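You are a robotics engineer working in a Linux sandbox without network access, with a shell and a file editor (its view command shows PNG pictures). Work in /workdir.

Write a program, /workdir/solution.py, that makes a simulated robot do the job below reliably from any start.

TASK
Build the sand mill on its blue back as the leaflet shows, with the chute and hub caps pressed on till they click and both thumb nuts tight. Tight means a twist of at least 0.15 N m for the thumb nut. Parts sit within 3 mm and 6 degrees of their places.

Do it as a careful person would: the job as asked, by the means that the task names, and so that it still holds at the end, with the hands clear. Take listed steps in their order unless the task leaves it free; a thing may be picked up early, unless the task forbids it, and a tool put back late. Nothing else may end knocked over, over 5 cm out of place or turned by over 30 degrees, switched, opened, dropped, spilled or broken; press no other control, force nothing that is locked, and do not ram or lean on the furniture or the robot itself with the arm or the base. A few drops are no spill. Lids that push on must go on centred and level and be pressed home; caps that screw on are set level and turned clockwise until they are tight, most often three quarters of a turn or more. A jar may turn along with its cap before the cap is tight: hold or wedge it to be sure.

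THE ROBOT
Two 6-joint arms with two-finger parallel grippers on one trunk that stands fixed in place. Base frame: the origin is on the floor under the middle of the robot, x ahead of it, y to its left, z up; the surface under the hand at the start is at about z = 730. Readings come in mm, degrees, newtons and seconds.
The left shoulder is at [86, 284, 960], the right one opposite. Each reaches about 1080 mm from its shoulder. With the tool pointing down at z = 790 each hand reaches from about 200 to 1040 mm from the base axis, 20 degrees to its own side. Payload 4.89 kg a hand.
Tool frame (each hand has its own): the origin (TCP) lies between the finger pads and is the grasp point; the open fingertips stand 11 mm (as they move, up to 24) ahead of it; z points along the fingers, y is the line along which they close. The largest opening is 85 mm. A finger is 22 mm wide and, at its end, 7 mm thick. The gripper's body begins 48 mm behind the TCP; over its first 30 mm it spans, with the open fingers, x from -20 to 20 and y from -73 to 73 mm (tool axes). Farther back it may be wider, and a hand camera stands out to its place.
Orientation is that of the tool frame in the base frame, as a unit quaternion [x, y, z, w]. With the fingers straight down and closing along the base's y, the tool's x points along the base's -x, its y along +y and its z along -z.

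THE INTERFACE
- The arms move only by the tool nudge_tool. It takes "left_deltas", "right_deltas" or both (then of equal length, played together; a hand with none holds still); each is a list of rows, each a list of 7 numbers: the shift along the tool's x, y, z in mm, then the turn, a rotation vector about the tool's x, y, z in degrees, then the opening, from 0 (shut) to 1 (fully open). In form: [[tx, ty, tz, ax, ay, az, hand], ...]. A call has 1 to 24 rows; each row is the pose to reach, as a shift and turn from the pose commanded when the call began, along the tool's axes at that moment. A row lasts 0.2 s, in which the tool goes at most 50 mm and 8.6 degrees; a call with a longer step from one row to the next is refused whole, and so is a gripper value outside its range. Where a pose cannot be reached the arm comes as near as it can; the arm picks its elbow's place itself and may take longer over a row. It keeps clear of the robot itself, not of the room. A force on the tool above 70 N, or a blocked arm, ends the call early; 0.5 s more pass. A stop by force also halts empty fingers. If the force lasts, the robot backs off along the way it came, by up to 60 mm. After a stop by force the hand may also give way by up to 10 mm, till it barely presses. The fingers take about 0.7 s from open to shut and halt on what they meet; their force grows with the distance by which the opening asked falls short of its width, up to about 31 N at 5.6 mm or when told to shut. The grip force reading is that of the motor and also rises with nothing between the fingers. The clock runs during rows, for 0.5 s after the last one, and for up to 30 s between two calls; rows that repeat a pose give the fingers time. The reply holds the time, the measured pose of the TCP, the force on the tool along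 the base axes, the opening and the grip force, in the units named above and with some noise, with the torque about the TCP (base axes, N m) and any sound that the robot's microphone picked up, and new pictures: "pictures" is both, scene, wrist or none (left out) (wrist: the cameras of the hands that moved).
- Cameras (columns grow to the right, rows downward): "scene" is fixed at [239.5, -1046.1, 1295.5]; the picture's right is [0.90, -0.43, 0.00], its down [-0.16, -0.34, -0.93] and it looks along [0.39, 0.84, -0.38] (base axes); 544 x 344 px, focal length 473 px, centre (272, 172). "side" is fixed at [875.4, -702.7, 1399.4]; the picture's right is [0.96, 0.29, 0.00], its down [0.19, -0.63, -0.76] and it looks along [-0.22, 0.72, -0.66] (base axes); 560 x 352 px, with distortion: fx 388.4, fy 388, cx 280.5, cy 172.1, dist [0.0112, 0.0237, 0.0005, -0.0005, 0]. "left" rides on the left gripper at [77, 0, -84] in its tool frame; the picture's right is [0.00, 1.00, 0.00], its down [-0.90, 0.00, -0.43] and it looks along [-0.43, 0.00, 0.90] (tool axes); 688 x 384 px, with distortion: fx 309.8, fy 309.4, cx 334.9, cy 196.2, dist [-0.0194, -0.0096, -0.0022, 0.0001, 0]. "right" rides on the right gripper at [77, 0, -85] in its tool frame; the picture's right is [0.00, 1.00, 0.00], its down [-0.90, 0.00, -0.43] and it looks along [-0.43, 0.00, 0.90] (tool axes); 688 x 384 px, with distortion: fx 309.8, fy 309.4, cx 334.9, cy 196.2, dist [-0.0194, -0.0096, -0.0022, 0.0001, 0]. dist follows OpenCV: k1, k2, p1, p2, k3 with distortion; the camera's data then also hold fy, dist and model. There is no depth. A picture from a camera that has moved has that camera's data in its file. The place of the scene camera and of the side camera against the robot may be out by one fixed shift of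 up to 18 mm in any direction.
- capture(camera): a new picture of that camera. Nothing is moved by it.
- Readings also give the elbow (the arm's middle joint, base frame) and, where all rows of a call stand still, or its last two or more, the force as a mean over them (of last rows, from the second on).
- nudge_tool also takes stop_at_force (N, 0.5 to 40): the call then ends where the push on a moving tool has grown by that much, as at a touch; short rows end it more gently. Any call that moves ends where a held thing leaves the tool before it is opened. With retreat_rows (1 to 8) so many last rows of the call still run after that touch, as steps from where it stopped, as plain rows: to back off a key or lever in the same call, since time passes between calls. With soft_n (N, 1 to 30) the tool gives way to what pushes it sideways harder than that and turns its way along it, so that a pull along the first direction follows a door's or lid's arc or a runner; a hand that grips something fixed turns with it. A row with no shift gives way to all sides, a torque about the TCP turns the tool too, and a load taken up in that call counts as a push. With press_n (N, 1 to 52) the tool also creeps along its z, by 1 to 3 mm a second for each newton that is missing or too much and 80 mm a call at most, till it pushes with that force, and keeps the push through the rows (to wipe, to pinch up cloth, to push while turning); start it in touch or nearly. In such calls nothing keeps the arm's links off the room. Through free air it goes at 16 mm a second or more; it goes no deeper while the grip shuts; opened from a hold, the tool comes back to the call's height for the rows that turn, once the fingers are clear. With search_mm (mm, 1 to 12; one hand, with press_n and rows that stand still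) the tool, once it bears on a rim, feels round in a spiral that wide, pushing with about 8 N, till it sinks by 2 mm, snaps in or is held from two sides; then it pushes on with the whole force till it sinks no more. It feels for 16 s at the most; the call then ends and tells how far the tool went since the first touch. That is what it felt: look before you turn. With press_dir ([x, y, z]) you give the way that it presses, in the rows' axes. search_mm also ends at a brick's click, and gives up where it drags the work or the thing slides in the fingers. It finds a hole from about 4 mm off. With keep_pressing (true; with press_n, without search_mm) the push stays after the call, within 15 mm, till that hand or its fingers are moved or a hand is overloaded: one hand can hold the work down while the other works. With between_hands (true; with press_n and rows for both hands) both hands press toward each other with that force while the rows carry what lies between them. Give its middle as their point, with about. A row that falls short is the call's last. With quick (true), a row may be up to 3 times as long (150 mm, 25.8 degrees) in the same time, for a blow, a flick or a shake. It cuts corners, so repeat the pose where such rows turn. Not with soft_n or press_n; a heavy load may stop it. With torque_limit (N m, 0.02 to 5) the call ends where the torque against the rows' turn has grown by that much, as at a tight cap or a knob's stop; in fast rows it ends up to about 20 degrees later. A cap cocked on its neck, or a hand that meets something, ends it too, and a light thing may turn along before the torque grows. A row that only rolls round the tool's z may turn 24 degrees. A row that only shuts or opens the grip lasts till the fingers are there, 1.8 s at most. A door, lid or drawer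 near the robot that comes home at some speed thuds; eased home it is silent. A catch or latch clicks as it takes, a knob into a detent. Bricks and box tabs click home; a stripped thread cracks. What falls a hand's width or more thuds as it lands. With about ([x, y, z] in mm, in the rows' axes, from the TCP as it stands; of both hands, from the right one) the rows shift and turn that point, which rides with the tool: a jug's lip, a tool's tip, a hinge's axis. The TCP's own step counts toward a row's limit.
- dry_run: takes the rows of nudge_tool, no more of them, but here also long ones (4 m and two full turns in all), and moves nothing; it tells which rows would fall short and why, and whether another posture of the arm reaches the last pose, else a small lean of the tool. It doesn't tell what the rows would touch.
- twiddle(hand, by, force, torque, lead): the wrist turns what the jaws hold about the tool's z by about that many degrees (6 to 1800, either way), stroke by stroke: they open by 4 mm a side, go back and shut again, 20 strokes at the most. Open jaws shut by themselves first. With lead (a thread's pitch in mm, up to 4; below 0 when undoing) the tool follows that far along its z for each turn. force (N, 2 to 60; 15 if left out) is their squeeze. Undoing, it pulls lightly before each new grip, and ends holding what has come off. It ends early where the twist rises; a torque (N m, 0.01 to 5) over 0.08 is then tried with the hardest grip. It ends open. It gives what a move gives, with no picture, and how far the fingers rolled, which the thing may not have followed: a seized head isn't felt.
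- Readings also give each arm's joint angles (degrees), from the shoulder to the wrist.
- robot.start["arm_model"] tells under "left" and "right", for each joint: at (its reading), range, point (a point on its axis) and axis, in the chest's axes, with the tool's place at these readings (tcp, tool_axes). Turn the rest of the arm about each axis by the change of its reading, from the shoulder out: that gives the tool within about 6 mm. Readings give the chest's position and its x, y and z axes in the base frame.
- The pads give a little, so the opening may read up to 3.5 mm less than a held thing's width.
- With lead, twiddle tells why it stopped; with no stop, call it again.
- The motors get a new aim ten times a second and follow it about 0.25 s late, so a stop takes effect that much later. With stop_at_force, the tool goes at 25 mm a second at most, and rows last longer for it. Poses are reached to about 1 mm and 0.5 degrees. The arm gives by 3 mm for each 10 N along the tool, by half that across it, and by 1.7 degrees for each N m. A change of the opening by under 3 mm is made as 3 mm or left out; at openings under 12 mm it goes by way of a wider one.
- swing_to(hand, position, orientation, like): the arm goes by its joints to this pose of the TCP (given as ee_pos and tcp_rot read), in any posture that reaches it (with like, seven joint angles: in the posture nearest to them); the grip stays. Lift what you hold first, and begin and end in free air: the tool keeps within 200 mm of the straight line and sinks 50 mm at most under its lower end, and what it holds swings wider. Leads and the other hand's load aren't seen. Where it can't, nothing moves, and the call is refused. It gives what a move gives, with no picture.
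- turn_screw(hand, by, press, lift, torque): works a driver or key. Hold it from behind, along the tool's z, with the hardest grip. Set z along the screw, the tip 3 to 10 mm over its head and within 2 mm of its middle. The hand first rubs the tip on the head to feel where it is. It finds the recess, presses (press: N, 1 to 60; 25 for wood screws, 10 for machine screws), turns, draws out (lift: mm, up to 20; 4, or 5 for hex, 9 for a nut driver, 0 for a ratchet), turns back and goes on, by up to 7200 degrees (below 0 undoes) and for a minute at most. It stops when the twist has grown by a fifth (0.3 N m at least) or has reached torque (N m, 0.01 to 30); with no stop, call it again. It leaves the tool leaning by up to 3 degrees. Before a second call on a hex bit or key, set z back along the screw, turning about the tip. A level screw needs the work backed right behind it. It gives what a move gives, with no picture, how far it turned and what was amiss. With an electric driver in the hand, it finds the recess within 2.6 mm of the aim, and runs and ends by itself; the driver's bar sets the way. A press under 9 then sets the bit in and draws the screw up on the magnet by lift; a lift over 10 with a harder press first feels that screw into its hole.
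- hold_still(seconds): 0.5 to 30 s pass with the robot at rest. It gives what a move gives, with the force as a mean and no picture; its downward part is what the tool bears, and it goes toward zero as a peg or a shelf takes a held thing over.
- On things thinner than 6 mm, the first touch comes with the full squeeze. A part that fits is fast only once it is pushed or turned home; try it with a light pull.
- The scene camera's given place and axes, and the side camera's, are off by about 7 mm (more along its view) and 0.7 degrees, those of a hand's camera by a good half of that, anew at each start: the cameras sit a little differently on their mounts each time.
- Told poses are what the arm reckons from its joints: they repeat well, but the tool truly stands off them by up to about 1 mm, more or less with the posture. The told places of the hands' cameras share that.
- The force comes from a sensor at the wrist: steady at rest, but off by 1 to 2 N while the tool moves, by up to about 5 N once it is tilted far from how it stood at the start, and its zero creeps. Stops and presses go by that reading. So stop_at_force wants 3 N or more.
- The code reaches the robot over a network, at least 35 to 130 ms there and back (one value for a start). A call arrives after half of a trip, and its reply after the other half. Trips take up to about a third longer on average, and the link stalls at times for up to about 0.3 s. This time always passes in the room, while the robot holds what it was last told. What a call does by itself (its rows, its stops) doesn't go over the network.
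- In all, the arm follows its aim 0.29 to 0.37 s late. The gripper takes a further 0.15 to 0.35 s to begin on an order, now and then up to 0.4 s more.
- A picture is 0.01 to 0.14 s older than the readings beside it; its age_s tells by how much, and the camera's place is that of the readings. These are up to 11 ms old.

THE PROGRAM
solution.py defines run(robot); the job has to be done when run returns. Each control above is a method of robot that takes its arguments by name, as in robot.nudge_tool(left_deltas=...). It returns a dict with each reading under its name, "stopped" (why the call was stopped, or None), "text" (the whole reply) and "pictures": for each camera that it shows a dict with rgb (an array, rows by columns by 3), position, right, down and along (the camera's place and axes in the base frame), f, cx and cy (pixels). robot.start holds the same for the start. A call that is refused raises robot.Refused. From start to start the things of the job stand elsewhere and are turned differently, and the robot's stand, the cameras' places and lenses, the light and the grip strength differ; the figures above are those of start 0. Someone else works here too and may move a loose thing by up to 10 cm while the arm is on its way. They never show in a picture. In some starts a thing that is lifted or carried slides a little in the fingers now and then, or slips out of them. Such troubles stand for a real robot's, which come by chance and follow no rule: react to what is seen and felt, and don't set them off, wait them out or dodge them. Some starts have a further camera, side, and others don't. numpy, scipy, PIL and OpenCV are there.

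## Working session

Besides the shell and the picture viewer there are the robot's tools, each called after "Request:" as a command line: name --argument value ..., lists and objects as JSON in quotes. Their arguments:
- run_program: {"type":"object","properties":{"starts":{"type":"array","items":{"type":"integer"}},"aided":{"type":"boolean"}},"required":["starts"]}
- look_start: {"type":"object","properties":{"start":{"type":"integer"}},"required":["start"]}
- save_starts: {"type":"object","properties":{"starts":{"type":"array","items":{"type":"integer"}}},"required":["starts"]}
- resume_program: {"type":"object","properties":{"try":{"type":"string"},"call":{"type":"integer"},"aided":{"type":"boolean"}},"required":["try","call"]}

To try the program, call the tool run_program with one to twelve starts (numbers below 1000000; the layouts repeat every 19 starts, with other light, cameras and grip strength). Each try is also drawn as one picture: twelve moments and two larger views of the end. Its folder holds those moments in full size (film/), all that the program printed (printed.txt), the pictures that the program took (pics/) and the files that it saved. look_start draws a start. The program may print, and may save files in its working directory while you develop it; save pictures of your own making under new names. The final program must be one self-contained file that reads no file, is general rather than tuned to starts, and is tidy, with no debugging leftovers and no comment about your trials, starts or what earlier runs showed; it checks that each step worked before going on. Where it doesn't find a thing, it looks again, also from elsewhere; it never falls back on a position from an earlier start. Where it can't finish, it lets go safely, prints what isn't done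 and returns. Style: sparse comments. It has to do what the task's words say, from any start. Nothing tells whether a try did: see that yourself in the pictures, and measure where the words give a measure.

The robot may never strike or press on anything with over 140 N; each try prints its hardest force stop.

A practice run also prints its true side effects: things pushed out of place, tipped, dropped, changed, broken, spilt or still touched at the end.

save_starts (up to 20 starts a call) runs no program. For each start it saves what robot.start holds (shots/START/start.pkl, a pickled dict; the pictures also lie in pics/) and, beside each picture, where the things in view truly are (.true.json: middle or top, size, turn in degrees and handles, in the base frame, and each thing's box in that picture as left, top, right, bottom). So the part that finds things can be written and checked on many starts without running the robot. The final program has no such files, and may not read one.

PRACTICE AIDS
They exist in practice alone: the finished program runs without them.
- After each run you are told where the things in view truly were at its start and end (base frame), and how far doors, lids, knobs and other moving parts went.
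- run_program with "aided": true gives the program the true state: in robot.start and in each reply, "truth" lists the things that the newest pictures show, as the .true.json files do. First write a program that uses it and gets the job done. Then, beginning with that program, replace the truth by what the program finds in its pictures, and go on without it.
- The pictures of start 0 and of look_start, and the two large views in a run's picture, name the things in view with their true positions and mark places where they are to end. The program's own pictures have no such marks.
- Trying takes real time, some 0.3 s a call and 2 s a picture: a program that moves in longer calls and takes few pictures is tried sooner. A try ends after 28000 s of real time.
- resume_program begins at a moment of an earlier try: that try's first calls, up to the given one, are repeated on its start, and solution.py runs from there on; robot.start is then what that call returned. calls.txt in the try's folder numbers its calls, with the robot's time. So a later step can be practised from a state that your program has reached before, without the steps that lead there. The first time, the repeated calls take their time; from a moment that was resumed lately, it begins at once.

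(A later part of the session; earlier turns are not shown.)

```bash
cd /workdir; cat src/80_job.py
```

```text
# The job.

TIGHT, FIRM = .15, .27  # N m: the least twist for a nut, and the one aimed for
ROLL = 165  # how far the wrist turns to either side
NUT_GRIP = 59.5  # the fingertips' height while they turn a nut, just over the bar's ribs
# Offsets with which to try a seat; the camera tells least along its view.
TRIES = ((0, 0), (0, 0), (1.1, 0), (-1.1, 0), (0, 1), (0, -1), (2.2, 0), (-2.2, 0))
# Rounds of views to search from: ahead of a tray's middle, outward of it, and the distance.
SEARCH = (((-40, 30, 320), (0, -170, 380)), ((-90, 50, 240), (60, 50, 250)),
          ((140, 40, 380), (-60, -160, 250), (40, -160, 280)))


class Trouble(Exception):
    """A step went wrong."""


class Job:
    def __init__(self, robot):
        self.link = Link(robot)
        self.arms = [Arm(self.link, hand) for hand in HANDS]
        self.bench = self.origin = self.busy = self.goal = None
        self.todo, self.lost, self.doubts = list(STEPS), [], []

    @property
    def back(self):
        return self.bench.back

    # Getting about.

    def engage(self, arm):
        """Gives the arm the table to itself."""
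        if self.busy is not arm:
            for other in self.arms:
                if other is not arm:
                    self.travel(other, other.station)
            self.busy = arm
        if not arm.calibrated:
            self.calibrate(arm)

    def travel(self, arm, goal):
        """Goes up and across to the goal, or to the lowest safe height over it."""
        load = arm.load
        start, end = overhead(arm.aim, load), overhead(goal, load)
        if start[2, 3] > arm.aim[2, 3] + 2:
            self.expect(arm, arm.move(start, 25))
        way = [overhead(pose, load) for pose in arm.line(arm.aim, end)]
        if goal is not arm.station and self.leaflet_gap(way, load) < min(20, self.leaflet_gap([start, end], load) - 3):
            self.travel(arm, arm.station)
            way = [overhead(pose, load) for pose in arm.line(arm.aim, end)]
        self.expect(arm, arm.follow(way))
        if norm(arm.pose[:3, 3] - end[:3, 3]) > 10:
            raise Trouble(f'the {arm.hand} arm fell short')

    def leaflet_gap(self, poses, load):
        behind = box(0, 200, -210, 210, 0, 297)
        return min([behind.gap(carry(inv(leaflet.pose) @ pose, load)).min()
                    for leaflet in (self.bench.loose('leaflet') if self.bench else []) for pose in poses] + [np.inf])

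    def expect(self, arm, stopped=None):
        if arm.held and arm.opening < HOLDS[arm.held.kind].width - 4:
            part, arm.held = arm.held, None
            self.bench.forget(part)
            self.lost.append(carry(arm.pose @ part.pose, part.shape.centre))
            for socket in self.bench.loose('socket') * (part.kind == 'axle'):
                if norm(socket.pose[:2, 3] - part.home[:2, 3]) < 5:
                    self.bench.forget(socket)
                    self.bench.things.append(Thing('stand', None, socket.pose))
            raise Trouble(f'the {part.kind} slipped out of the hand')
        if stopped:
            raise Trouble(f'the {arm.hand} arm was stopped: {stopped}')

    def lower(self, arm, goal, stride=5.):
        """A gentle move that has to meet nothing."""
        self.expect(arm, arm.move(goal, stride, rest=2, stop_at_force=5))

    # Looking.

    def view(self, arm, target, distance, heading=0, lean=0):
        pose = arm.viewpoint(target, distance, heading, lean)
        if pose is None:
            return []
        if not arm.held:
            arm.preset(85)
        self.travel(arm, pose)
        return [arm.look()]

    def find_back(self):
        def looks():
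            shots = self.link.robot.start['pictures']
            yield [arm.look() for arm in self.arms] + [Picture(shots[name]) for name in shots if name not in HANDS]
            for angle in (0, 25, -25, 50):
                target = carry(turn(z=angle), [750, 0, TABLE])
                arm = self.nearest(target)
                yield self.view(arm, target, 450)
                self.travel(arm, arm.station)
        for pictures in looks():
            found = [f for p in pictures for f in seek([p], 'back', 'blue', lambda point: [TABLE], [])]
            score, back = max(found, key=lambda f: f[0], default=(0, None))
            if score > .85:
                self.bench, self.origin = Bench(back), flat(*back.pose[:3, 3], bearing(back.centre))
                for arm, aside in zip(self.arms, (290, -290)):
                    facing = arm.facing(carry(self.origin, [0, aside, 0]))
                    arm.station = flat(*arm.chain.base[:2], TABLE + 250, facing) @ shift(x=400) @ DOWN
                return
        raise Trouble('the blue back was not found')

    def nearest(self, point):
        return min(self.arms, key=lambda arm: arm.distance(point))

    def fit_back(self, pictures):
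        return support(self.bench.fit_mill(pictures, {self.back: level(self.back)}, WIDE)['mill'], 60)

    def follow_back(self, arm, pictures):
        """Brings the back's pose up to date, and looks for it farther round if it has been moved."""
        back, last = self.back, self.back.pose
        if pictures and self.fit_back(pictures) > .65:
            return
        poses = [shift(x, y) @ last @ turn(z=yaw) for x in range(-120, 121, 30) for y in range(-120, 121, 30)
                 for yaw in (range(-45, 46, 15) if self.bench.built('axle') or arm.calibrated else (0, 180))]
        for distance, heading in ((280, 0), (380, 0), (320, 60), (320, -60)):
            pictures, back.pose = self.view(arm, last[:3, 3], distance, heading), last
            if not pictures:
                continue
            if arm.calibrated and self.fit_back(pictures) > .7:
                return
            if best_pose(pictures, back, [last] + poses, self.bench.scenery) > .7 and self.fit_back(pictures) > .55:
                return
        back.pose = last
        raise Trouble('the blue back is not to be seen')

    def calibrate(self, arm):
        """Finds how the camera sits on the hand, from several views of the back."""
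        for _ in range(3):
            self.follow_back(arm, [])
            target = carry(self.back.pose, [0, 0, PLATE])
            pictures = [arm.look()] + [picture for heading, lean in ((80, 0), (0, 20), (-80, 0))
                                       for picture in self.view(arm, target, 190, heading, lean)]
            traces = refine(pictures, {self.back: level(self.back, 5)}, self.bench.scenery, ((16, 8), (12, 6)) + WIDE,
                            mount=freedom([4, 4, 10, .5, .5, .5]))[self.back]
            if len(pictures) > 2 and min(support([trace]) for trace in traces) > .6:
                arm.mount, arm.calibrated = pictures[0].mount, True
                self.bench.views += pictures
                return
        raise Trouble(f'the {arm.hand} camera could not be calibrated')

    def survey(self, places):
        """Takes stock from views of places (ahead, aside, distance) round where the back lay at first."""
        pictures = []
        for ahead, aside, distance in places:
            target = carry(self.origin, [ahead, aside, 0])
            arm = self.nearest(carry(self.origin, [0, np.sign(aside) * 290, 0]))
            self.engage(arm)
            pictures += self.view(arm, target, distance)
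        self.bench.views += pictures
        self.bench.take_stock(pictures)

    def tray_place(self, side):
        """Where the tray on that side lies, ahead and aside."""
        places = [carry(inv(self.origin), tray.centre)[:2] for tray in self.bench.loose('tray')]
        return next((place for place in places if place[1] * side > 0), (0, 290 * side))

    def search(self, wanted):
        """Looks round, first where things were lost, until what is wanted has turned up."""
        while self.lost and not wanted():
            ahead, aside, _ = carry(inv(self.origin), self.lost.pop())
            aside = np.clip(aside, self.tray_place(-1)[1] - 70, self.tray_place(1)[1] + 70)
            self.survey([(ahead, aside, distance) for distance in (340, 250)])
        self.lost = []
        sides = (1, -1) if self.busy is self.arms[0] else (-1, 1)
        for places, side in itertools.product(SEARCH, sides):
            if wanted():
                return
            ahead, aside = self.tray_place(side)
            self.survey([(ahead + farther, aside + side * out, distance) for farther, out, distance in places])

    # Taking a part.

    def choose(self, parts, goals):
        """The best of the parts, the arm for it and its plan; or None."""
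        def planning(choice, bound):
            arm, part = choice
            if part.kind == 'stand':
                part = Thing('axle', None, part.pose)
                self.bench.forget(choice[1])
            cost, plan = plan_grip(self.bench, arm, part, goals, bound)
            if part is not choice[1]:
                self.bench.things.append(choice[1])
            return cost, (*choice, plan)
        far = [(arm, part, max(arm.distance(part.centre), arm.distance(goals[0][:3, 3])))
               for arm in self.arms for part in parts]
        return cheapest([(max(distance - 850, 0) / 12 + 2 * (arm is not self.busy), (arm, part))
                         for arm, part, distance in far if distance < 1120], planning, 45)[1]

    def inspect(self, arm, part, tool):
        """Looks at a loose part from above; returns whether it is there."""
        self.engage(arm)
        arm.preset(85)
        self.travel(arm, shift(z=60) @ tool)
        picture, before = arm.look(), part.centre
        self.bench.take_stock([picture])
        if part in self.bench.things and self.bench.shows(picture, part):
            return True
        if part is self.back:
            self.follow_back(arm, [])
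        else:
            self.bench.forget(part)
            self.lost.append(before)
        return False

    def reach_for(self, arm, part, tool, opening):
        """Brings the open fingers down round the part, unless a last look shows that it has moved."""
        self.engage(arm)
        arm.preset(opening)
        self.travel(arm, tool)
        top, planned = carry(part.pose, part.shape.corners)[:, 2].max(), part.pose
        self.lower(arm, shift(z=max(top + 12 - carry(tool, arm.load)[:, 2].min(), 15)) @ tool)
        if not self.bench.shows(arm.look(), part):
            part.pose = planned
            return False
        moved = untwist(inv(planned) @ part.pose)
        if norm(moved[:3]) > 3 or norm(moved[3:]) > 3 and part.kind in ('wheel', *HOLDS.keys() - PERIOD):
            return False
        tool = shift(*part.centre - carry(planned, part.shape.centre)) @ tool
        self.lower(arm, tool)
        return norm(arm.pose[:3, 3] - tool[:3, 3]) < 1.8

    def take(self, parts, goals, relay=True):
        """Grips one of the parts so that it can be set at one of the goals; returns the arm, grip and goal."""
        for _ in range(8):
            self.search(parts)
            if not parts():
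                raise Trouble('the part was not found')
            choice = self.choose(parts(), goals())
            if choice:
                arm, part, (tool, _, _) = choice
                if not self.inspect(arm, part, tool):
                    continue
                choice = self.choose([part], goals())
            if not choice:
                if not relay:
                    raise Trouble('the part cannot be gripped where it lies')
                self.make_way(parts()[0], goals()[0])
                continue
            arm, part, (tool, grip, goal) = choice
            kind = 'axle' if part.kind == 'stand' else part.kind
            if self.reach_for(arm, part, tool, HOLDS[kind].opening):
                self.grasp(arm, part, kind, grip)
                return arm, grip, goal
        raise Trouble('the part is not where it was seen')

    def grasp(self, arm, part, kind, grip):
        arm.grip(0)
        if part.kind == 'stand':
            self.bench.forget(part)
            self.bench.things.append(Thing('socket', None, part.pose))
            part = Thing('axle', None, part.pose)
            self.bench.things += [part] * arm.holds(kind)
        if not arm.holds(kind):
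            arm.grip(HOLDS[kind].opening)
            raise Trouble(f'the {kind} was not gripped')
        if part is not self.back:
            part.home, part.hand, arm.held = part.pose, arm.hand, part
            part.pose = part.grip = inv(grip)
            self.expect(arm, arm.rise(20, 8))

    def fit_held(self, arm, picture):
        """Finds how the part lies between the fingers. An axle's mirror shank shows too little to follow it far."""
        part, start = arm.held, arm.held.grip
        pads = shift(z=fingertip(arm.opening) - 8)

        def fit(poses, spread, steps=NEAR):
            edges = best_fit([picture], part, poses, freedom(spread, inv(start) @ pads), self.bench.scenery, steps)
            return edges, part.pose
        if part.kind == 'axle':
            fit([start], [.6, .4, .5, .2, .2, 0], NEAR[1:])
            return
        if part.kind == 'wheel':
            edges, pose = fit([start @ turn(z=yaw) for yaw in range(-24, 25, 8)], [1, .5, .7, .7, 1.5, 3])
        elif part.kind in PERIOD:
            edges, pose = fit([start], [.6, .5, .7, .7, 2.5, 1.5])
        else:
            edges, pose = fit([start], [1.5, 1, 1.5, 2.5, 2.5, 2], WIDE)
        if edges < (.58 if part.kind in ('nut', 'cap') else .68):
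            slid = [shift(*-drop * arm.pose[2, :3] * [1, 0, 1]) @ pads @ turn(y=angle) @ inv(pads) @ start
                    for drop, angle in itertools.product((0, 3, 6, 10), (0, -8, 8, -16, 16))]
            other = fit(slid, [.6, .5, 1.5, .7, 4, 2])
            edges, pose = other if other[0] > edges + .12 else (edges, pose)
        part.pose = part.grip = pose

    def let_go(self, arm):
        part, arm.held = arm.held, None
        arm.ease()
        part.pose, part.hand = arm.pose @ part.pose, None
        arm.grip(HOLDS[part.kind].opening)
        self.expect(arm, arm.rise(25))

    def set_down(self, arm, goal):
        self.travel(arm, goal @ inv(arm.held.pose))
        self.fit_held(arm, arm.look())
        tool = goal @ inv(arm.held.pose)
        self.travel(arm, tool)
        arm.move(shift(z=-1) @ tool, 5, stop_at_force=4)
        self.expect(arm)
        part = arm.held
        self.let_go(arm)
        part.pose = shift(*(part.pose - goal)[:2, 3]) @ goal

    def put_aside(self, part, towards, avoid=np.zeros((0, 3))):
        goals = free_spots(self.bench, part, towards, avoid)
        if not goals:
            raise Trouble(f'there is no room for the {part.kind}')
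        arm, _, goal = self.take(lambda: [part] * (part in self.bench.things), lambda: goals, relay=False)
        self.set_down(arm, goal)

    def make_way(self, part, goal):
        """Moves a part that cannot go straight to its goal to a handier spot, or else a neighbour that hems it in."""
        skin = carry(part.pose, part.shape.skin)
        gaps = {t: cKDTree(skin).query(carry(t.pose, t.shape.skin))[0].min() for t in self.bench.movable}
        for thing in sorted((t for t in gaps if gaps[t] < 45), key=gaps.get):
            arm = self.nearest(goal[:3, 3] if thing is part else thing.centre)
            goals = free_spots(self.bench, thing, arm, skin)
            if goals and self.choose([thing], goals):
                return self.put_aside(thing, arm, skin)
        raise Trouble(f'the {part.kind} cannot be taken to its place')

    def place_back(self):
        """Slides the back to where the arms reach all its seats."""
        for _ in range(4):
            way, blocking = plan_site(self.bench, self.arms)
            for part in blocking:
                swept = np.vstack([carry(pose, self.back.shape.skin) for pose in way[::2] + way[-1:]])
                self.put_aside(part, self.nearest(part.centre), swept)
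            if not way:
                return
            arm, grip, _ = self.take(lambda: [self.back], lambda: way[-1:], relay=False)
            arm.follow([pose @ grip for pose in way], stop_at_force=12)
            self.back.pose = flat(*(arm.pose @ inv(grip))[:2, 3], TABLE, yaw_of(arm.pose @ inv(grip)))
            arm.grip(HOLDS['back'].opening)
            self.follow_back(arm, self.view(arm, self.back.pose[:3, 3], 260))
            if norm(untwist(inv(way[-1]) @ self.back.pose)) < 12:
                return

    # Building a part in.

    def target(self, kind, seat):
        """Where the seat is; the caps go by the bar, which has some play."""
        if kind == 'cap':
            return self.bench.built('bar')[0].pose @ shift(z=-SLEEVE_TOP) @ seat
        return self.back.pose @ seat

    def line_up(self, arm):
        """Fits the held part and the mill to one picture; returns whether the mill is seen."""
        picture, last = arm.look(), self.back.pose
        self.fit_held(arm, picture)
        if support(self.bench.fit_mill([picture], {self.back: freedom([2, 2, 0, 0, 0, 1])})['mill'], 40) > .6:
            return True
        self.back.pose = last
        return self.fit_back([picture]) > .65

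    def gauge(self, arm, seat):
        """Touches the top of the boss with the held axle, to learn how far that sticks out."""
        part = arm.held
        tool = self.back.pose @ shift(x=5, z=ENTRY['axle']) @ seat @ inv(part.grip)
        self.travel(arm, tool)
        if arm.move(shift(z=-6) @ tool, 3, stop_at_force=4):
            self.expect(arm)
            part.pose = part.grip = part.grip @ shift(z=tool[2, 3] - arm.pose[2, 3] - .4)

    def insert(self, arm, seat):
        """Lowers the held part onto its seat; returns the seat as the part is turned on it."""
        part = arm.held
        tool = self.target(part.kind, seat) @ inv(part.pose)

        def turned():
            return seat @ turn(z=yaw_of(inv(self.target(part.kind, seat)) @ tool @ part.pose) * (part.kind in PERIOD))

        def over(height):
            return shift(z=height) @ self.target(part.kind, turned()) @ inv(part.pose)

        def standoff():
            return (arm.pose @ part.pose)[2, 3] - self.target(part.kind, seat)[2, 3]

        def seated():
            self.expect(arm)
            if self.line_up(arm):
                error = inv(self.target(part.kind, seat)) @ arm.pose @ part.pose
                return norm(error[:2, 3]) < 2.5 and standoff() < STANDOFF.get(part.kind, 3) and tilt_of(error) < 6

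        entry, found = ENTRY[part.kind], False
        for ahead, aside in TRIES:
            if not found:
                self.travel(arm, over(entry + 5))
                picture = arm.look()
                self.fit_held(arm, picture)
                self.follow_back(arm, [picture])
                self.travel(arm, over(entry + 5))
            self.lower(arm, over(entry + 5))
            found = self.line_up(arm)
            if found and norm(arm.pose[:3, 3] - over(entry + 5)[:3, 3]) > 1:
                self.lower(arm, over(entry + 5))
                found = self.line_up(arm)
            if not found:
                continue
            self.link.heard = ''
            offset = shift(*carry(turn(z=yaw_of(arm.aim @ DOWN)), [ahead, aside, 0]))
            self.expect(arm, arm.move(offset @ over(entry + 3)))
            heights = np.r_[np.arange(entry + 1, max(entry - 14, -3), -2), np.arange(entry - 16, -3, -4), -3]
            arm.follow([offset @ over(height) for height in heights], stop_at_force=5)
            if seated():
                return turned()
            self.expect(arm, arm.rise(entry + 5 - standoff(), 5))
        raise Trouble(f'the {part.kind} did not go onto its seat')

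    def clicked(self, arm, forces):
        for force in forces:
            if 'snap' not in self.link.heard and 'click' not in self.link.heard:
                arm.press(force, rest=5)
        arm.ease()
        return 'snap' in self.link.heard or 'click' in self.link.heard

    def push_home(self, arm, part, tool):
        """Presses on top of the part with the shut fingers."""
        top = carry(part.pose, [0, 0, part.shape.high[2]])
        tool = frame(top - fingertip(0) * tool[:3, 2], tool[:3, :3])
        self.travel(arm, tool)
        arm.grip(0)
        self.lower(arm, shift(z=12) @ tool)
        arm.move(shift(z=-3) @ tool, 3, stop_at_force=5)
        done = self.clicked(arm, (20, 32, 45))
        arm.rise(15)
        return done

    def confirm(self, arm, part):
        """Whether the part is seen on its seat, from one side or another."""
        arm.preset(85)
        for heading in (None, 70, -70)[part.kind == 'axle':]:
            if heading:
                pictures = self.view(arm, part.centre, 150, heading)
            else:
                self.travel(arm, shift(z=25) @ arm.aim)
                pictures = [arm.look()]
            if not pictures:
                continue
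            self.follow_back(arm, pictures)
            seated = self.back.pose @ part.seat
            poses = spun(seated, part.kind, 8)[:8] if part.kind == 'wheel' else [part.pose]
            edges = best_fit(pictures, part, poses, freedom([1, 1, 1, 1, 1, 2]), self.bench.scenery)
            error = inv(seated) @ part.pose
            if edges > .6 and norm(error[:2, 3]) < 2.5 and error[2, 3] < 2.5:
                if part.kind in ('wheel', 'bar'):
                    part.seat = part.local
                return True
        return False

    def build_in(self, kind, colour, seat):
        arm = next((arm for arm in self.arms if arm.held), None)
        if not arm:
            arm, _, goal = self.take(lambda: self.bench.supply(kind, colour),
                                     lambda: spun(self.target(kind, seat), kind))
            self.goal = seat @ inv(self.target(kind, seat)) @ goal
        elif kind == 'axle':
            self.gauge(arm, self.goal)
        part = arm.held
        seat = self.insert(arm, self.goal)
        home = kind not in ('chute', 'cap') or self.clicked(arm, (14, 22))
        tool = arm.aim
        self.let_go(arm)
        seat = inv(self.back.pose) @ self.target(kind, seat)
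        self.bench.seat(part, shift(z=part.pose[2, 3] - TABLE - BAR_TOP) @ seat if kind == 'nut' else seat)
        if not self.confirm(arm, part):
            self.bench.forget(part)
            self.lost.append(part.centre)
            raise Trouble(f'the {kind} is not on its seat')
        if not home and not self.push_home(arm, part, tool):
            self.doubts.append(f'the {kind} was pressed on, but no click was heard')

    # The thumb nuts.

    def over_nut(self, arm, nut, wrist):
        """The upright pose for turning the nut, with the wrist at that angle."""
        tool = flat(*nut.pose[:2, 3], TABLE + NUT_GRIP + fingertip(26), arm.facing(nut.centre)) @ DOWN
        q = arm.chain.solve(tool)
        return None if q is None else tool @ turn(z=wrist - arm.sense * q[-1])

    def turners(self, nut):
        """The arms that can turn the nut, the one at work first."""
        able = [arm for arm in self.arms if arm.distance(nut.centre) < 905]
        if not able:
            raise Trouble('the nut is out of reach')
        return sorted(able, key=lambda arm: arm is not self.busy)

    def find_nut(self, arm, nut, wrist):
        self.engage(arm)
        arm.preset(HOLDS['nut'].opening)
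        self.travel(arm, self.over_nut(arm, nut, wrist))
        self.follow_back(arm, [arm.look()])
        self.travel(arm, self.over_nut(arm, nut, wrist))
        self.lower(arm, shift(z=18) @ self.over_nut(arm, nut, wrist))
        self.bench.fit_mill([arm.look()], {self.back: level(self.back, 1)})
        nut.seat = shift(z=nut.local[2, 3] - nut.seat[2, 3]) @ nut.seat

    def grip_nut(self, arm, nut, wrist):
        self.lower(arm, self.over_nut(arm, nut, wrist), 4)
        arm.grip(0)
        if not arm.holds('nut'):
            arm.grip(HOLDS['nut'].opening)
            raise Trouble('the nut was not gripped')

    def run_down(self, nut):
        """Spins the nut down its post, stroke by stroke, until it meets the bar."""
        arm = self.turners(nut)[0]
        self.find_nut(arm, nut, -ROLL)
        free_run = 360 * (nut.seat[2, 3] - BAR_TOP - 1.6)
        for _ in range(12):
            self.grip_nut(arm, nut, -ROLL)
            snug = arm.press(8, 2 * ROLL, 23.5 if free_run > 250 else 8, rest=1, torque_limit=.09)
            free_run -= arm.wrist + ROLL
            arm.ease()
            arm.grip(HOLDS['nut'].opening)
            if snug:
                self.find_nut(arm, nut, arm.wrist)
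                if nut.seat[2, 3] < BAR_TOP + 1.5:
                    self.bench.seat(self.bench.built('bar')[0], shift(z=SLEEVE_TOP))
                    return
                self.lower(arm, self.over_nut(arm, nut, arm.wrist), 4)
            self.expect(arm, arm.roll(-ROLL - arm.wrist))
        raise Trouble('the nut did not run down')

    def plan_hold(self, nut):
        """An arm and its wrist's angle for tightening the nut, the other arm, and its poses for holding the mill."""
        other = next(t for t in self.bench.built('nut') if t is not nut)
        for arm in sorted(self.turners(nut), key=lambda arm: arm.distance(nut.centre) - arm.distance(other.centre)):
            helper = self.arms[arm is self.arms[0]]
            wrist = min(range(-ROLL, ROLL - 90, 15), key=lambda wrist: self.over_nut(
                arm, nut, wrist + 30)[:3, 0] @ (other.centre - nut.centre))
            busy = np.vstack([arm.bulk(self.over_nut(arm, nut, wrist + more)) for more in (0, 45, 90)])
            rests = plan_rest(self.bench, helper, other, busy)
            if rests:
                return arm, wrist, helper, [inv(self.back.pose) @ rest for rest in rests]
        return self.turners(nut)[0], -ROLL, None, []

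    def hold_down(self, arm, tool):
        """Presses on the mill with the shut fingertips and goes on pressing; returns whether that could be done."""
        if not arm.is_free([overhead(tool, arm.load), tool]):
            return False
        arm.preset(0)
        self.travel(arm, tool)
        self.lower(arm, shift(z=8) @ tool)
        arm.move(shift(z=-6) @ tool, 2, stop_at_force=4)
        arm.press(10, keep_pressing=True)
        return True

    def nip_up(self, arm, force):
        """Turns on in small steps for as long as the twist grows; returns the greatest twist."""
        zero, twists, last = arm.twist, [0], min(arm.wrist + 90, ROLL)
        while arm.wrist < last and twists[-1] < FIRM and (len(twists) < 3 or twists[-1] > twists[-3] + .02):
            arm.press(force, np.clip((FIRM - twists[-1]) / .012, 6, 15), 4, rest=2)
            twists.append(arm.twist - zero)
        arm.ease()
        return max(twists)

    def tighten(self, nut):
        twists = []
        for attempt in range(3):
            arm, wrist, helper, rests = self.plan_hold(nut)
            self.find_nut(arm, nut, wrist + 5 * attempt)
            self.grip_nut(arm, nut, wrist + 5 * attempt)
            held = any(self.hold_down(helper, self.back.pose @ rest) for rest in rests[:12])
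            twists.append(self.nip_up(arm, 5 if held else 15))
            arm.grip(HOLDS['nut'].opening)
            if held:
                helper.ease()
                self.travel(helper, helper.station)
            self.expect(arm, arm.rise(25))
            if twists[-1] > TIGHT + (.06 if held else .03):
                return
        if max(twists) < TIGHT:
            raise Trouble('the nut did not get tight')
        self.doubts.append(f'a nut took a twist of only {max(twists):.2f} N m')

    # The whole.

    def recover(self, put_back):
        """Takes the hands up, after putting back what is held if that is asked for."""
        self.busy = None
        for arm in self.arms:
            arm.ease()
            if not arm.held and not arm.order:
                arm.grip(arm.opening + 12)
            self.travel(arm, arm.aim)
        for arm in self.arms:
            if arm.held:
                self.engage(arm)
                if put_back:
                    self.set_down(arm, arm.held.home)

    def persist(self, step, *arguments):
        for attempt in itertools.count(1):
            try:
                return step(*arguments)
            except (Trouble, self.link.robot.Refused) as trouble:
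                if attempt == 6:
                    raise
                print(f'Trying again: {trouble}.')
            keep = step == self.build_in and any(
                arm.held and arm.held.kind == arguments[0] and (attempt % 2 or arm.held.kind == 'axle')
                for arm in self.arms)
            with contextlib.suppress(Trouble):
                self.recover(not keep)

    def prepare(self):
        self.persist(self.find_back)
        self.persist(self.survey, [(-45, -290, 330), (0, -120, 380), (0, 120, 380), (-25, 290, 330)])
        self.persist(self.search, lambda: not self.bench.missing())
        self.persist(self.place_back)

    def build(self):
        while self.todo:
            kind, colour, seat = self.todo[0]
            self.persist(self.build_in, kind, colour, seat)
            if kind == 'nut':
                nuts = self.bench.built('nut')
                self.persist(self.run_down, min(nuts, key=lambda nut: norm(nut.seat[:3, 3] - seat[:3, 3])))
                for nut in nuts * (len(nuts) == len(POSTS)):
                    self.persist(self.tighten, nut)
            self.todo.pop(0)

    def withdraw(self):
        self.recover(True)
        for arm in self.arms:
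            arm.preset(85)
            self.travel(arm, arm.station)


def run(robot):
    job = Job(robot)
    try:
        job.prepare()
        job.build()
    except (Trouble, robot.Refused) as trouble:
        print(f'Gave up: {trouble}. Not done: ' + ', '.join(step[0] for step in job.todo) + '.')
    with contextlib.suppress(Trouble, robot.Refused):
        job.withdraw()
    for doubt in job.doubts:
        print(f'Not sure: {doubt}.')
```

```bash
cd /workdir; cat src/10_geom.py src/20_parts.py
```

```text
"""Builds the sand mill on its blue back, in the order of the leaflet."""
import contextlib
import functools
import itertools

import cv2
import numpy as np
from scipy.spatial import cKDTree
from scipy.spatial.transform import Rotation

HANDS = ('left', 'right')
UP = np.array([0., 0., 1.])
TABLE = 730.


# Geometry: poses are 4 x 4 matrices, lengths are mm, angles are degrees.

def frame(p=(0, 0, 0), R=np.eye(3)):
    T = np.eye(4)
    T[:3, :3], T[:3, 3] = R, p
    return T


def turn(x=0., y=0., z=0.):
    return frame(R=Rotation.from_rotvec([x, y, z], degrees=True).as_matrix())


def shift(x=0., y=0., z=0.):
    return frame((x, y, z))


def flat(x, y, z, yaw=0.):
    return shift(x, y, z) @ turn(z=yaw)


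def twist(v):
    return shift(*v[:3]) @ turn(*v[3:])


def untwist(T):
    return np.r_[T[:3, 3], Rotation.from_matrix(T[:3, :3]).as_rotvec(degrees=True)]


def inv(T):
    return frame(-T[:3, :3].T @ T[:3, 3], T[:3, :3].T)


def carry(T, points):
    return np.asarray(points, float) @ T[:3, :3].T + T[:3, 3]


def yaw_of(T):
    return np.degrees(np.arctan2(T[1, 0] - T[0, 1], T[0, 0] + T[1, 1]))


def tilt_of(T):
    return np.degrees(np.arccos(np.clip(T[2, 2], -1, 1)))


def bearing(v):
    return np.degrees(np.arctan2(v[1], v[0]))


def wrap(angle, period=360.):
    return (angle + period / 2) % period - period / 2


def norm(v):
    return np.linalg.norm(v, axis=-1)


def unit(v):
    return v / np.maximum(norm(v), 1e-9)[..., None]


def ring(n, start=0., end=360.):
    a = np.radians(start + (end - start) * (np.arange(n) + .5) / n)
    return np.c_[np.cos(a), np.sin(a)]


def at_height(xy, z):
    return np.c_[xy, np.broadcast_to(z, len(xy))]


class Prism:
    """A convex upright solid. `edges` names those that show: top, bottom, sides."""

    def __init__(self, outline, z0, z1, edges='tbs', radius=None, bore=None):
        self.outline = np.array(outline, float)
        self.z0, self.z1, self.edges, self.radius, self.bore = z0, z1, edges, radius, bore
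        self.middle = self.outline.mean(0)
        along = unit(np.roll(self.outline, -1, 0) - self.outline)
        normals = np.c_[along[:, 1], -along[:, 0]]
        if normals[0] @ (self.outline[0] - self.middle) < 0:
            normals = -normals
        self.normals = np.vstack([at_height(normals, 0), UP, -UP])
        self.limits = np.r_[(normals * self.outline).sum(1), z1, -z0]
        self.corners = np.vstack([at_height(self.outline, z0), at_height(self.outline, z1)])
        self.centre = self.corners.mean(0)
        self.size = norm(self.corners - self.centre).max()

    def gap(self, points):
        return (points @ self.normals.T - self.limits).max(1)

    def blocks(self, points, eye, margin):
        """Whether the solid, grown by margin, lies between each point and the eye."""
        room = self.limits + margin - points @ self.normals.T
        rate = (eye - points) @ self.normals.T
        t = room / np.where(abs(rate) < 1e-9, 1e-9, rate)
        leave = np.where(rate > -1e-9, t, 1).min(1)
        return np.where(rate > -1e-9, 0, t).max(1) < np.minimum(leave, 1)

    def rim(self, spacing):
        """Points round the outline, with tangents and outward normals."""
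        if self.radius:
            out = ring(max(12, int(2 * np.pi * self.radius / spacing)))
            return self.middle + self.radius * out, np.c_[-out[:, 1], out[:, 0]], out
        rows = []
        for a, b, out in zip(self.outline, np.roll(self.outline, -1, 0), self.normals):
            n = max(1, int(norm(b - a) / spacing - .37))
            rows += [[*(a + (b - a) * (i + 1) / (n + 1)), *unit(b - a), *out[:2]] for i in range(n)]
        return np.hsplit(np.array(rows), 3)

    def skin(self, spacing):
        xy = np.vstack([self.rim(spacing)[0], self.outline[:0 if self.radius else None]])
        heights = np.linspace(self.z0, self.z1, int((self.z1 - self.z0) / spacing / 1.5) + 2)
        return np.vstack([at_height(xy, z) for z in heights])


def cylinder(x, y, r, z0, z1, edges='tbs', bore=None):
    return Prism(np.array([x, y]) + r * ring(20), z0, z1, edges, r, bore)


def box(x0, x1, y0, y1, z0, z1, edges='tbs'):
    return Prism([(x0, y0), (x1, y0), (x1, y1), (x0, y1)], z0, z1, edges)


def beam(a, b, width, z0, z1, edges='tbs', trim=0.):
    a, b = np.array(a, float), np.array(b, float)
    along = unit(b - a)
    side = np.array([-along[1], along[0]]) * width / 2
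    a, b = a + trim * along, b - trim * along
    return Prism([a - side, b - side, b + side, a + side], z0, z1, edges)


class Shape:
    """A thing made of prisms, with points sampled along its edges."""

    def __init__(self, solids, spacing=1.5):
        self.solids = solids
        fixed, rounded = [], [np.zeros((0, 4))]
        for s in solids:
            xy, along, out = s.rim(spacing)
            for key, z, inward in (('t', s.z1, -.3), ('b', s.z0, .3)):
                if key in s.edges:
                    fixed.append(np.c_[at_height(xy, z), at_height(along, 0),
                                       at_height(xy + .4 * out, z + inward)])
            if s.bore:
                out = ring(16)
                points = at_height(s.middle + s.bore * out, s.z1)
                fixed.append(np.c_[points, -out[:, 1], out[:, 0], np.zeros(16), points + UP])
            n = int((s.z1 - s.z0) / spacing - .37)
            if 's' not in s.edges or n < 2:
                continue
            zs = np.linspace(s.z0, s.z1, n + 2)[1:-1]
            if s.radius:
                rounded.append(np.c_[np.tile(s.middle, (n, 1)), zs, np.full(n, s.radius)])
                continue
            sides = s.normals[:-2]
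            for corner, a, b in zip(s.outline, sides, np.roll(sides, 1, 0)):
                if a @ b < .85:
                    points = at_height(np.tile(corner, (n, 1)), zs)
                    fixed.append(np.c_[points, np.tile(UP, (n, 1)), points + .4 * (a + b)])
        fixed = np.vstack(fixed or [np.zeros((0, 9))])
        self.points, self.tangents = fixed[:, :3], fixed[:, 3:6]
        self.rounded = np.vstack(rounded)
        self.bare = np.r_[self.gap(fixed[:, 6:]) > 0, np.ones(2 * len(self.rounded), bool)]
        self.corners = np.vstack([s.corners for s in solids])
        self.low, self.high = self.corners.min(0), self.corners.max(0)
        self.centre = (self.low + self.high) / 2
        self.size = norm(self.corners - self.centre).max()
        self.splits = np.cumsum([len(s.corners) for s in solids])[:-1]
        self.skin = np.vstack([s.skin(2 * spacing) for s in solids])

    def gap(self, points):
        return np.min([s.gap(points) for s in self.solids], 0)

    def edges(self, eye):
        """Edge points and their directions, with the cylinders' outlines as seen from the eye."""
        axis, r = self.rounded[:, :3], self.rounded[:, 3:]
        to_eye = eye[:2] - axis[:, :2]
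        ahead = unit(to_eye)
        k = np.minimum(r / norm(to_eye)[:, None], 1)
        side = np.c_[-ahead[:, 1], ahead[:, 0]] * np.sqrt(1 - k * k)
        outlines = [axis + at_height(r * (k * ahead + sign * side), 0) for sign in (1, -1)]
        return (np.vstack([self.points, *outlines]),
                np.vstack([self.tangents, np.tile(UP, (2 * len(axis), 1))]))

    def hides(self, points, eye, margin):
        hidden = np.zeros(len(points), bool)
        rays = unit(points - eye)
        if not (norm(np.cross(rays, self.centre - eye)) < self.size + abs(margin)).any():
            return hidden
        for s in self.solids:
            near = np.flatnonzero(~hidden & (norm(np.cross(rays, s.centre - eye)) < s.size + abs(margin)))
            if len(near):
                hidden[near] = s.blocks(points[near], eye, margin)
        return hidden


class Body:
    """A shape at a pose, in the base frame or, if a hand is named, in that hand's tool frame.

    It rides along with its `base`, if it has one."""

    def __init__(self, shape, pose, hand=None):
        self.shape, self.local, self.hand, self.base = shape, pose, hand, None

    @property
    def pose(self):
        return self.base.pose @ self.local if self.base else self.local

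    @pose.setter
    def pose(self, pose):
        self.local = inv(self.base.pose) @ pose if self.base else pose

    @property
    def centre(self):
        return carry(self.pose, self.shape.centre)


# The kit. Each part's frame is at its underside and is turned like the back's when it is built in.

POSTS = [(-31, 88), (-31, -106)]
PINS = [(31, 88), (31, -106)]
BOSSES = [(12, 38), (-14, -14), (12, -66)]
PEG = (-36, 44)
PLATE, BOSS_TOP, PEG_TOP, PIN_TOP, POST_TOP, SLEEVE_TOP, AXLE_TOP = 5, 13, 17, 35, 64, 46, 57
BAR_THICK, COLLAR, TRAY_FLOOR, SOCKET_TOP, SOCKET_PITCH, RAILS = 5.3, 11.6, 4, 11.6, 50, 8
BAR_TOP = SLEEVE_TOP + BAR_THICK
KNOTS = [POSTS[0], *BOSSES, POSTS[1]]


def back_shape():
    corner = np.array([38.35, 107.7]) + 12 * ring(7, -4, 97)
    outline = [(-59.9, -120), (59.9, -120), *corner, *(corner * [-1, 1])[::-1]]
    return Shape([Prism(outline, .8, PLATE), box(-39.6, -32.4, 40.3, 47.5, PLATE, PEG_TOP)]
                 + [cylinder(x, y, 7.6, PLATE, BOSS_TOP, bore=3.05) for x, y in BOSSES]
                 + [cylinder(x, y, 2.85, PLATE, PIN_TOP - 2, 'bs') for x, y in PINS]
                 + [cylinder(x, y, 2.85, PLATE, POST_TOP - 2, 'bs') for x, y in POSTS])


def wheel_shape():
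    solids = [cylinder(0, 0, 25.9, 0, 2.5), cylinder(0, 0, 6.9, 2.5, 29.7, 't', 3.3)]
    for angle in range(0, 360, 60):
        a, b, c, d = carry(turn(z=angle), [(6, 0, 0), (19.1, 0, 0), (18.5, -.2, 0), (24.3, 4.8, 0)])[:, :2]
        solids += [beam(a, b, 2.3, 2.5, 27.6, 'tb'), beam(c, d, 2.3, 2.5, 27.6)]
    return Shape(solids)


def bar_shape():
    solids = [cylinder(x, y, 11.9, 0, BAR_THICK + .1, bore=3.9) for x, y in POSTS]
    for x, y in BOSSES:
        solids += [cylinder(x, y, 12, 0, BAR_THICK), cylinder(x, y, 6.3, BAR_THICK, COLLAR, bore=3.95)]
    for a, b in zip(KNOTS, KNOTS[1:]):
        solids += [beam(a, b, 14.9, 0, BAR_THICK, 'tb'), beam(a, b, 11.8, BAR_THICK, 10.5, trim=17.2)]
    return Shape(solids)


def tray_outline(radius):
    middles = [(116.5, 126.5), (-116.5, 126.5), (-116.5, -126.5), (116.5, -126.5)]
    return np.vstack([m + radius * ring(3, 90 * i - 22.5, 90 * i + 112.5) for i, m in enumerate(middles)])


SLEEVES = [cylinder(x, 0, 6.9, 0, 40.6, bore=3.5) for x in (-31, 31)]
SHAPES = {
    'back': back_shape(),
    'axle': Shape([cylinder(0, 0, 2.85, 1.1, 50.4, 'bs'), cylinder(0, 0, 1.75, 0, 51.5, 't')], 1),
    'socket': Shape([cylinder(0, 0, 8.8, 0, SOCKET_TOP)]),
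    'stand': Shape([cylinder(0, 0, 8.8, 0, SOCKET_TOP), cylinder(0, 0, 2.85, SOCKET_TOP, 51.5, 'ts')]),
    'tray': Shape([Prism(tray_outline(13), 0, 14, 'tb'), Prism(tray_outline(8.5), 0, 14, '')], 2.5),
    'leaflet': Shape([box(-1, 1, -210, 210, 0, 297)], 6),
    'chute': Shape([box(-7.8, 7.8, -7.8, 7.8, 0, 33.7), beam((5.25, -6.4), (13, -23.7), 2.7, 0, 33.7)], 1.2),
    'wheel': wheel_shape(),
    'hopper': Shape([Prism([(-8, -16), (8, -16), (35.9, 33.9), (-35.9, 33.9)], 0, 40.6),
                     box(-26, 26, -2, 2, 0, 40.6, 'tb'), *SLEEVES]),
    'foot': Shape([box(-55.7, 55.7, -13.9, -9.2, 0, 40.5), *SLEEVES,
                   *[box(x - 3, x + 3, -11, -5, 0, 40.5, 'tb') for x in (-31, 31)]]),
    'bar': bar_shape(),
    'nut': Shape([cylinder(0, 0, 12.1, 0, 14.9, 't', 3.2), cylinder(0, 0, 12.3, 0, 13, 'bs')], 1.2),
    'cap': Shape([cylinder(0, 0, 10.9, 0, 10.5)], 1.2),
}
PERIOD = {'tray': 180, 'wheel': 60, 'nut': 15, 'cap': 15, 'axle': 15}
STEPS = ([('axle', None, shift(*boss, PLATE)) for boss in BOSSES]
         + [('chute', 'pink', shift(*PEG, PLATE))]
         + [('wheel', colour, shift(*boss, BOSS_TOP)) for colour, boss in zip(('red', 'yellow', 'green'), BOSSES)]
         + [('hopper', 'orange', shift(0, POSTS[0][1], PLATE)), ('foot', 'teal', shift(0, POSTS[1][1], PLATE)),
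            ('bar', 'white', shift(z=SLEEVE_TOP))]
         + [('nut', 'yellow', shift(*post, BAR_TOP)) for post in POSTS]
         + [('cap', 'purple', shift(*boss, BAR_TOP)) for boss in BOSSES])

# How high over its seat each part first meets what it goes on.
ENTRY = {'axle': BOSS_TOP - PLATE, 'chute': PEG_TOP - PLATE, 'wheel': AXLE_TOP - BOSS_TOP, 'hopper': POST_TOP - PLATE,
         'foot': POST_TOP - PLATE, 'bar': POST_TOP - SLEEVE_TOP, 'nut': POST_TOP - BAR_TOP, 'cap': COLLAR - BAR_THICK}
# How high over its seat a part may stand once it has gone on, before it is pressed or screwed down.
STANDOFF = {'chute': 4, 'nut': 9, 'cap': 4}
# How far a part may sit off its seat: three shifts, three turns.
PLAY = {'axle': (.2, .2, .3, .5, .5, 0), 'chute': (.3, .3, .5, .5, .5, 1), 'hopper': (.4, .4, .3, .3, .3, .5),
        'foot': (.4, .4, .3, .3, .3, .5), 'bar': (.6, .6, 1, .3, 2, .4), 'nut': (.3, .3, 2, 0, 0, 0),
        'cap': (.7, .7, 1, 0, 0, 0)}


class Thing(Body):
    """`home` is where it was taken from, `grip` its likely pose in the hand, `seat` its pose on the back."""

    def __init__(self, kind, colour, pose=np.eye(4)):
        super().__init__(SHAPES[kind], pose)
        self.kind, self.colour = kind, colour
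        self.home = self.grip = self.seat = None


# The hand.

DOWN = turn(y=180)


def fingertip(opening):
    """How far the fingertips stand ahead of the TCP."""
    return np.sqrt(57.15 ** 2 - (opening / 2 - 5.4) ** 2) - 32.3


def fingers(opening):
    tip, solids = fingertip(opening), []
    for half, inner, outer, start, end in ((11.2, 0, 7.5, 0, 38), (9, 7, 14, 9, 45), (13, 0, 16, 37, 60),
                                           (18, 10, 32, 43, 80)):
        for side in (1, -1):
            y = sorted((side * (opening / 2 + inner), side * (opening / 2 + outer)))
            solids.append(box(-half, half, *y, tip - end, tip - start, ''))
    return Shape(solids, 20)


@functools.lru_cache(None)
def whole_hand(opening):
    return Shape(fingers(opening).solids + [box(-20, 20, -73, 73, -78, -48, ''), box(-45, 45, -45, 45, -240, -78, ''),
                                            box(45, 105, -25, 25, -115, -58, '')], 20)


class Hold:
    """How a part is gripped: its width, the opening to come with, and places (x, y, z, yaw) for the fingertips."""

    def __init__(self, width, opening, places):
        self.width, self.opening, self.places = width, opening, places


@functools.lru_cache(None)
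def grips(kind):
    """The tool's poses on a part, each with a cost for lying off the best place."""
    hold, found = HOLDS[kind], []
    leans = (0, 10, -10, 20, -20, 30, -30, 45, -45, 60, -60)
    for place, lean, aside, short in itertools.product(hold.places, leans, (0, 4, -4), (0, 2)):
        pose = flat(*place) @ shift(z=5) @ turn(y=lean) @ DOWN @ shift(aside, 0, 5 - short - fingertip(hold.width))
        if whole_hand(hold.opening).gap(carry(inv(pose), SHAPES[kind].skin[::3])).min() > 1:
            found.append((abs(aside) + 2 * short, pose))
    return found


def round_places(x, y, z, step=15, first=0):
    return [(x, y, z, yaw) for yaw in np.arange(first, first + 360, step)]


def rib_places():
    for a, b in np.array([KNOTS[1:3], KNOTS[2:4]]):
        yield from round_places(*(a + b) / 2, 0, 180, bearing(b - a))


HOLDS = {
    'back': Hold(15.5, 32, round_places(*BOSSES[1], PLATE + 1.5, 30)),
    'axle': Hold(6, 22, round_places(0, 0, 30)),
    'chute': Hold(16, 30, round_places(0, 4, 16, 180, 90)),
    'wheel': Hold(51, 63, round_places(0, 0, 12, 60, 101.2)),
    'hopper': Hold(76, 85, round_places(0, 0, 20, 180, 90)),
    'foot': Hold(4.8, 20, round_places(0, -11.55, 22, 180)),
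    'bar': Hold(14.8, 30, list(rib_places())),
    'nut': Hold(25.5, 38, round_places(0, 0, 3)),
    'cap': Hold(21.6, 31, round_places(0, 0, 5.7)),
}
```

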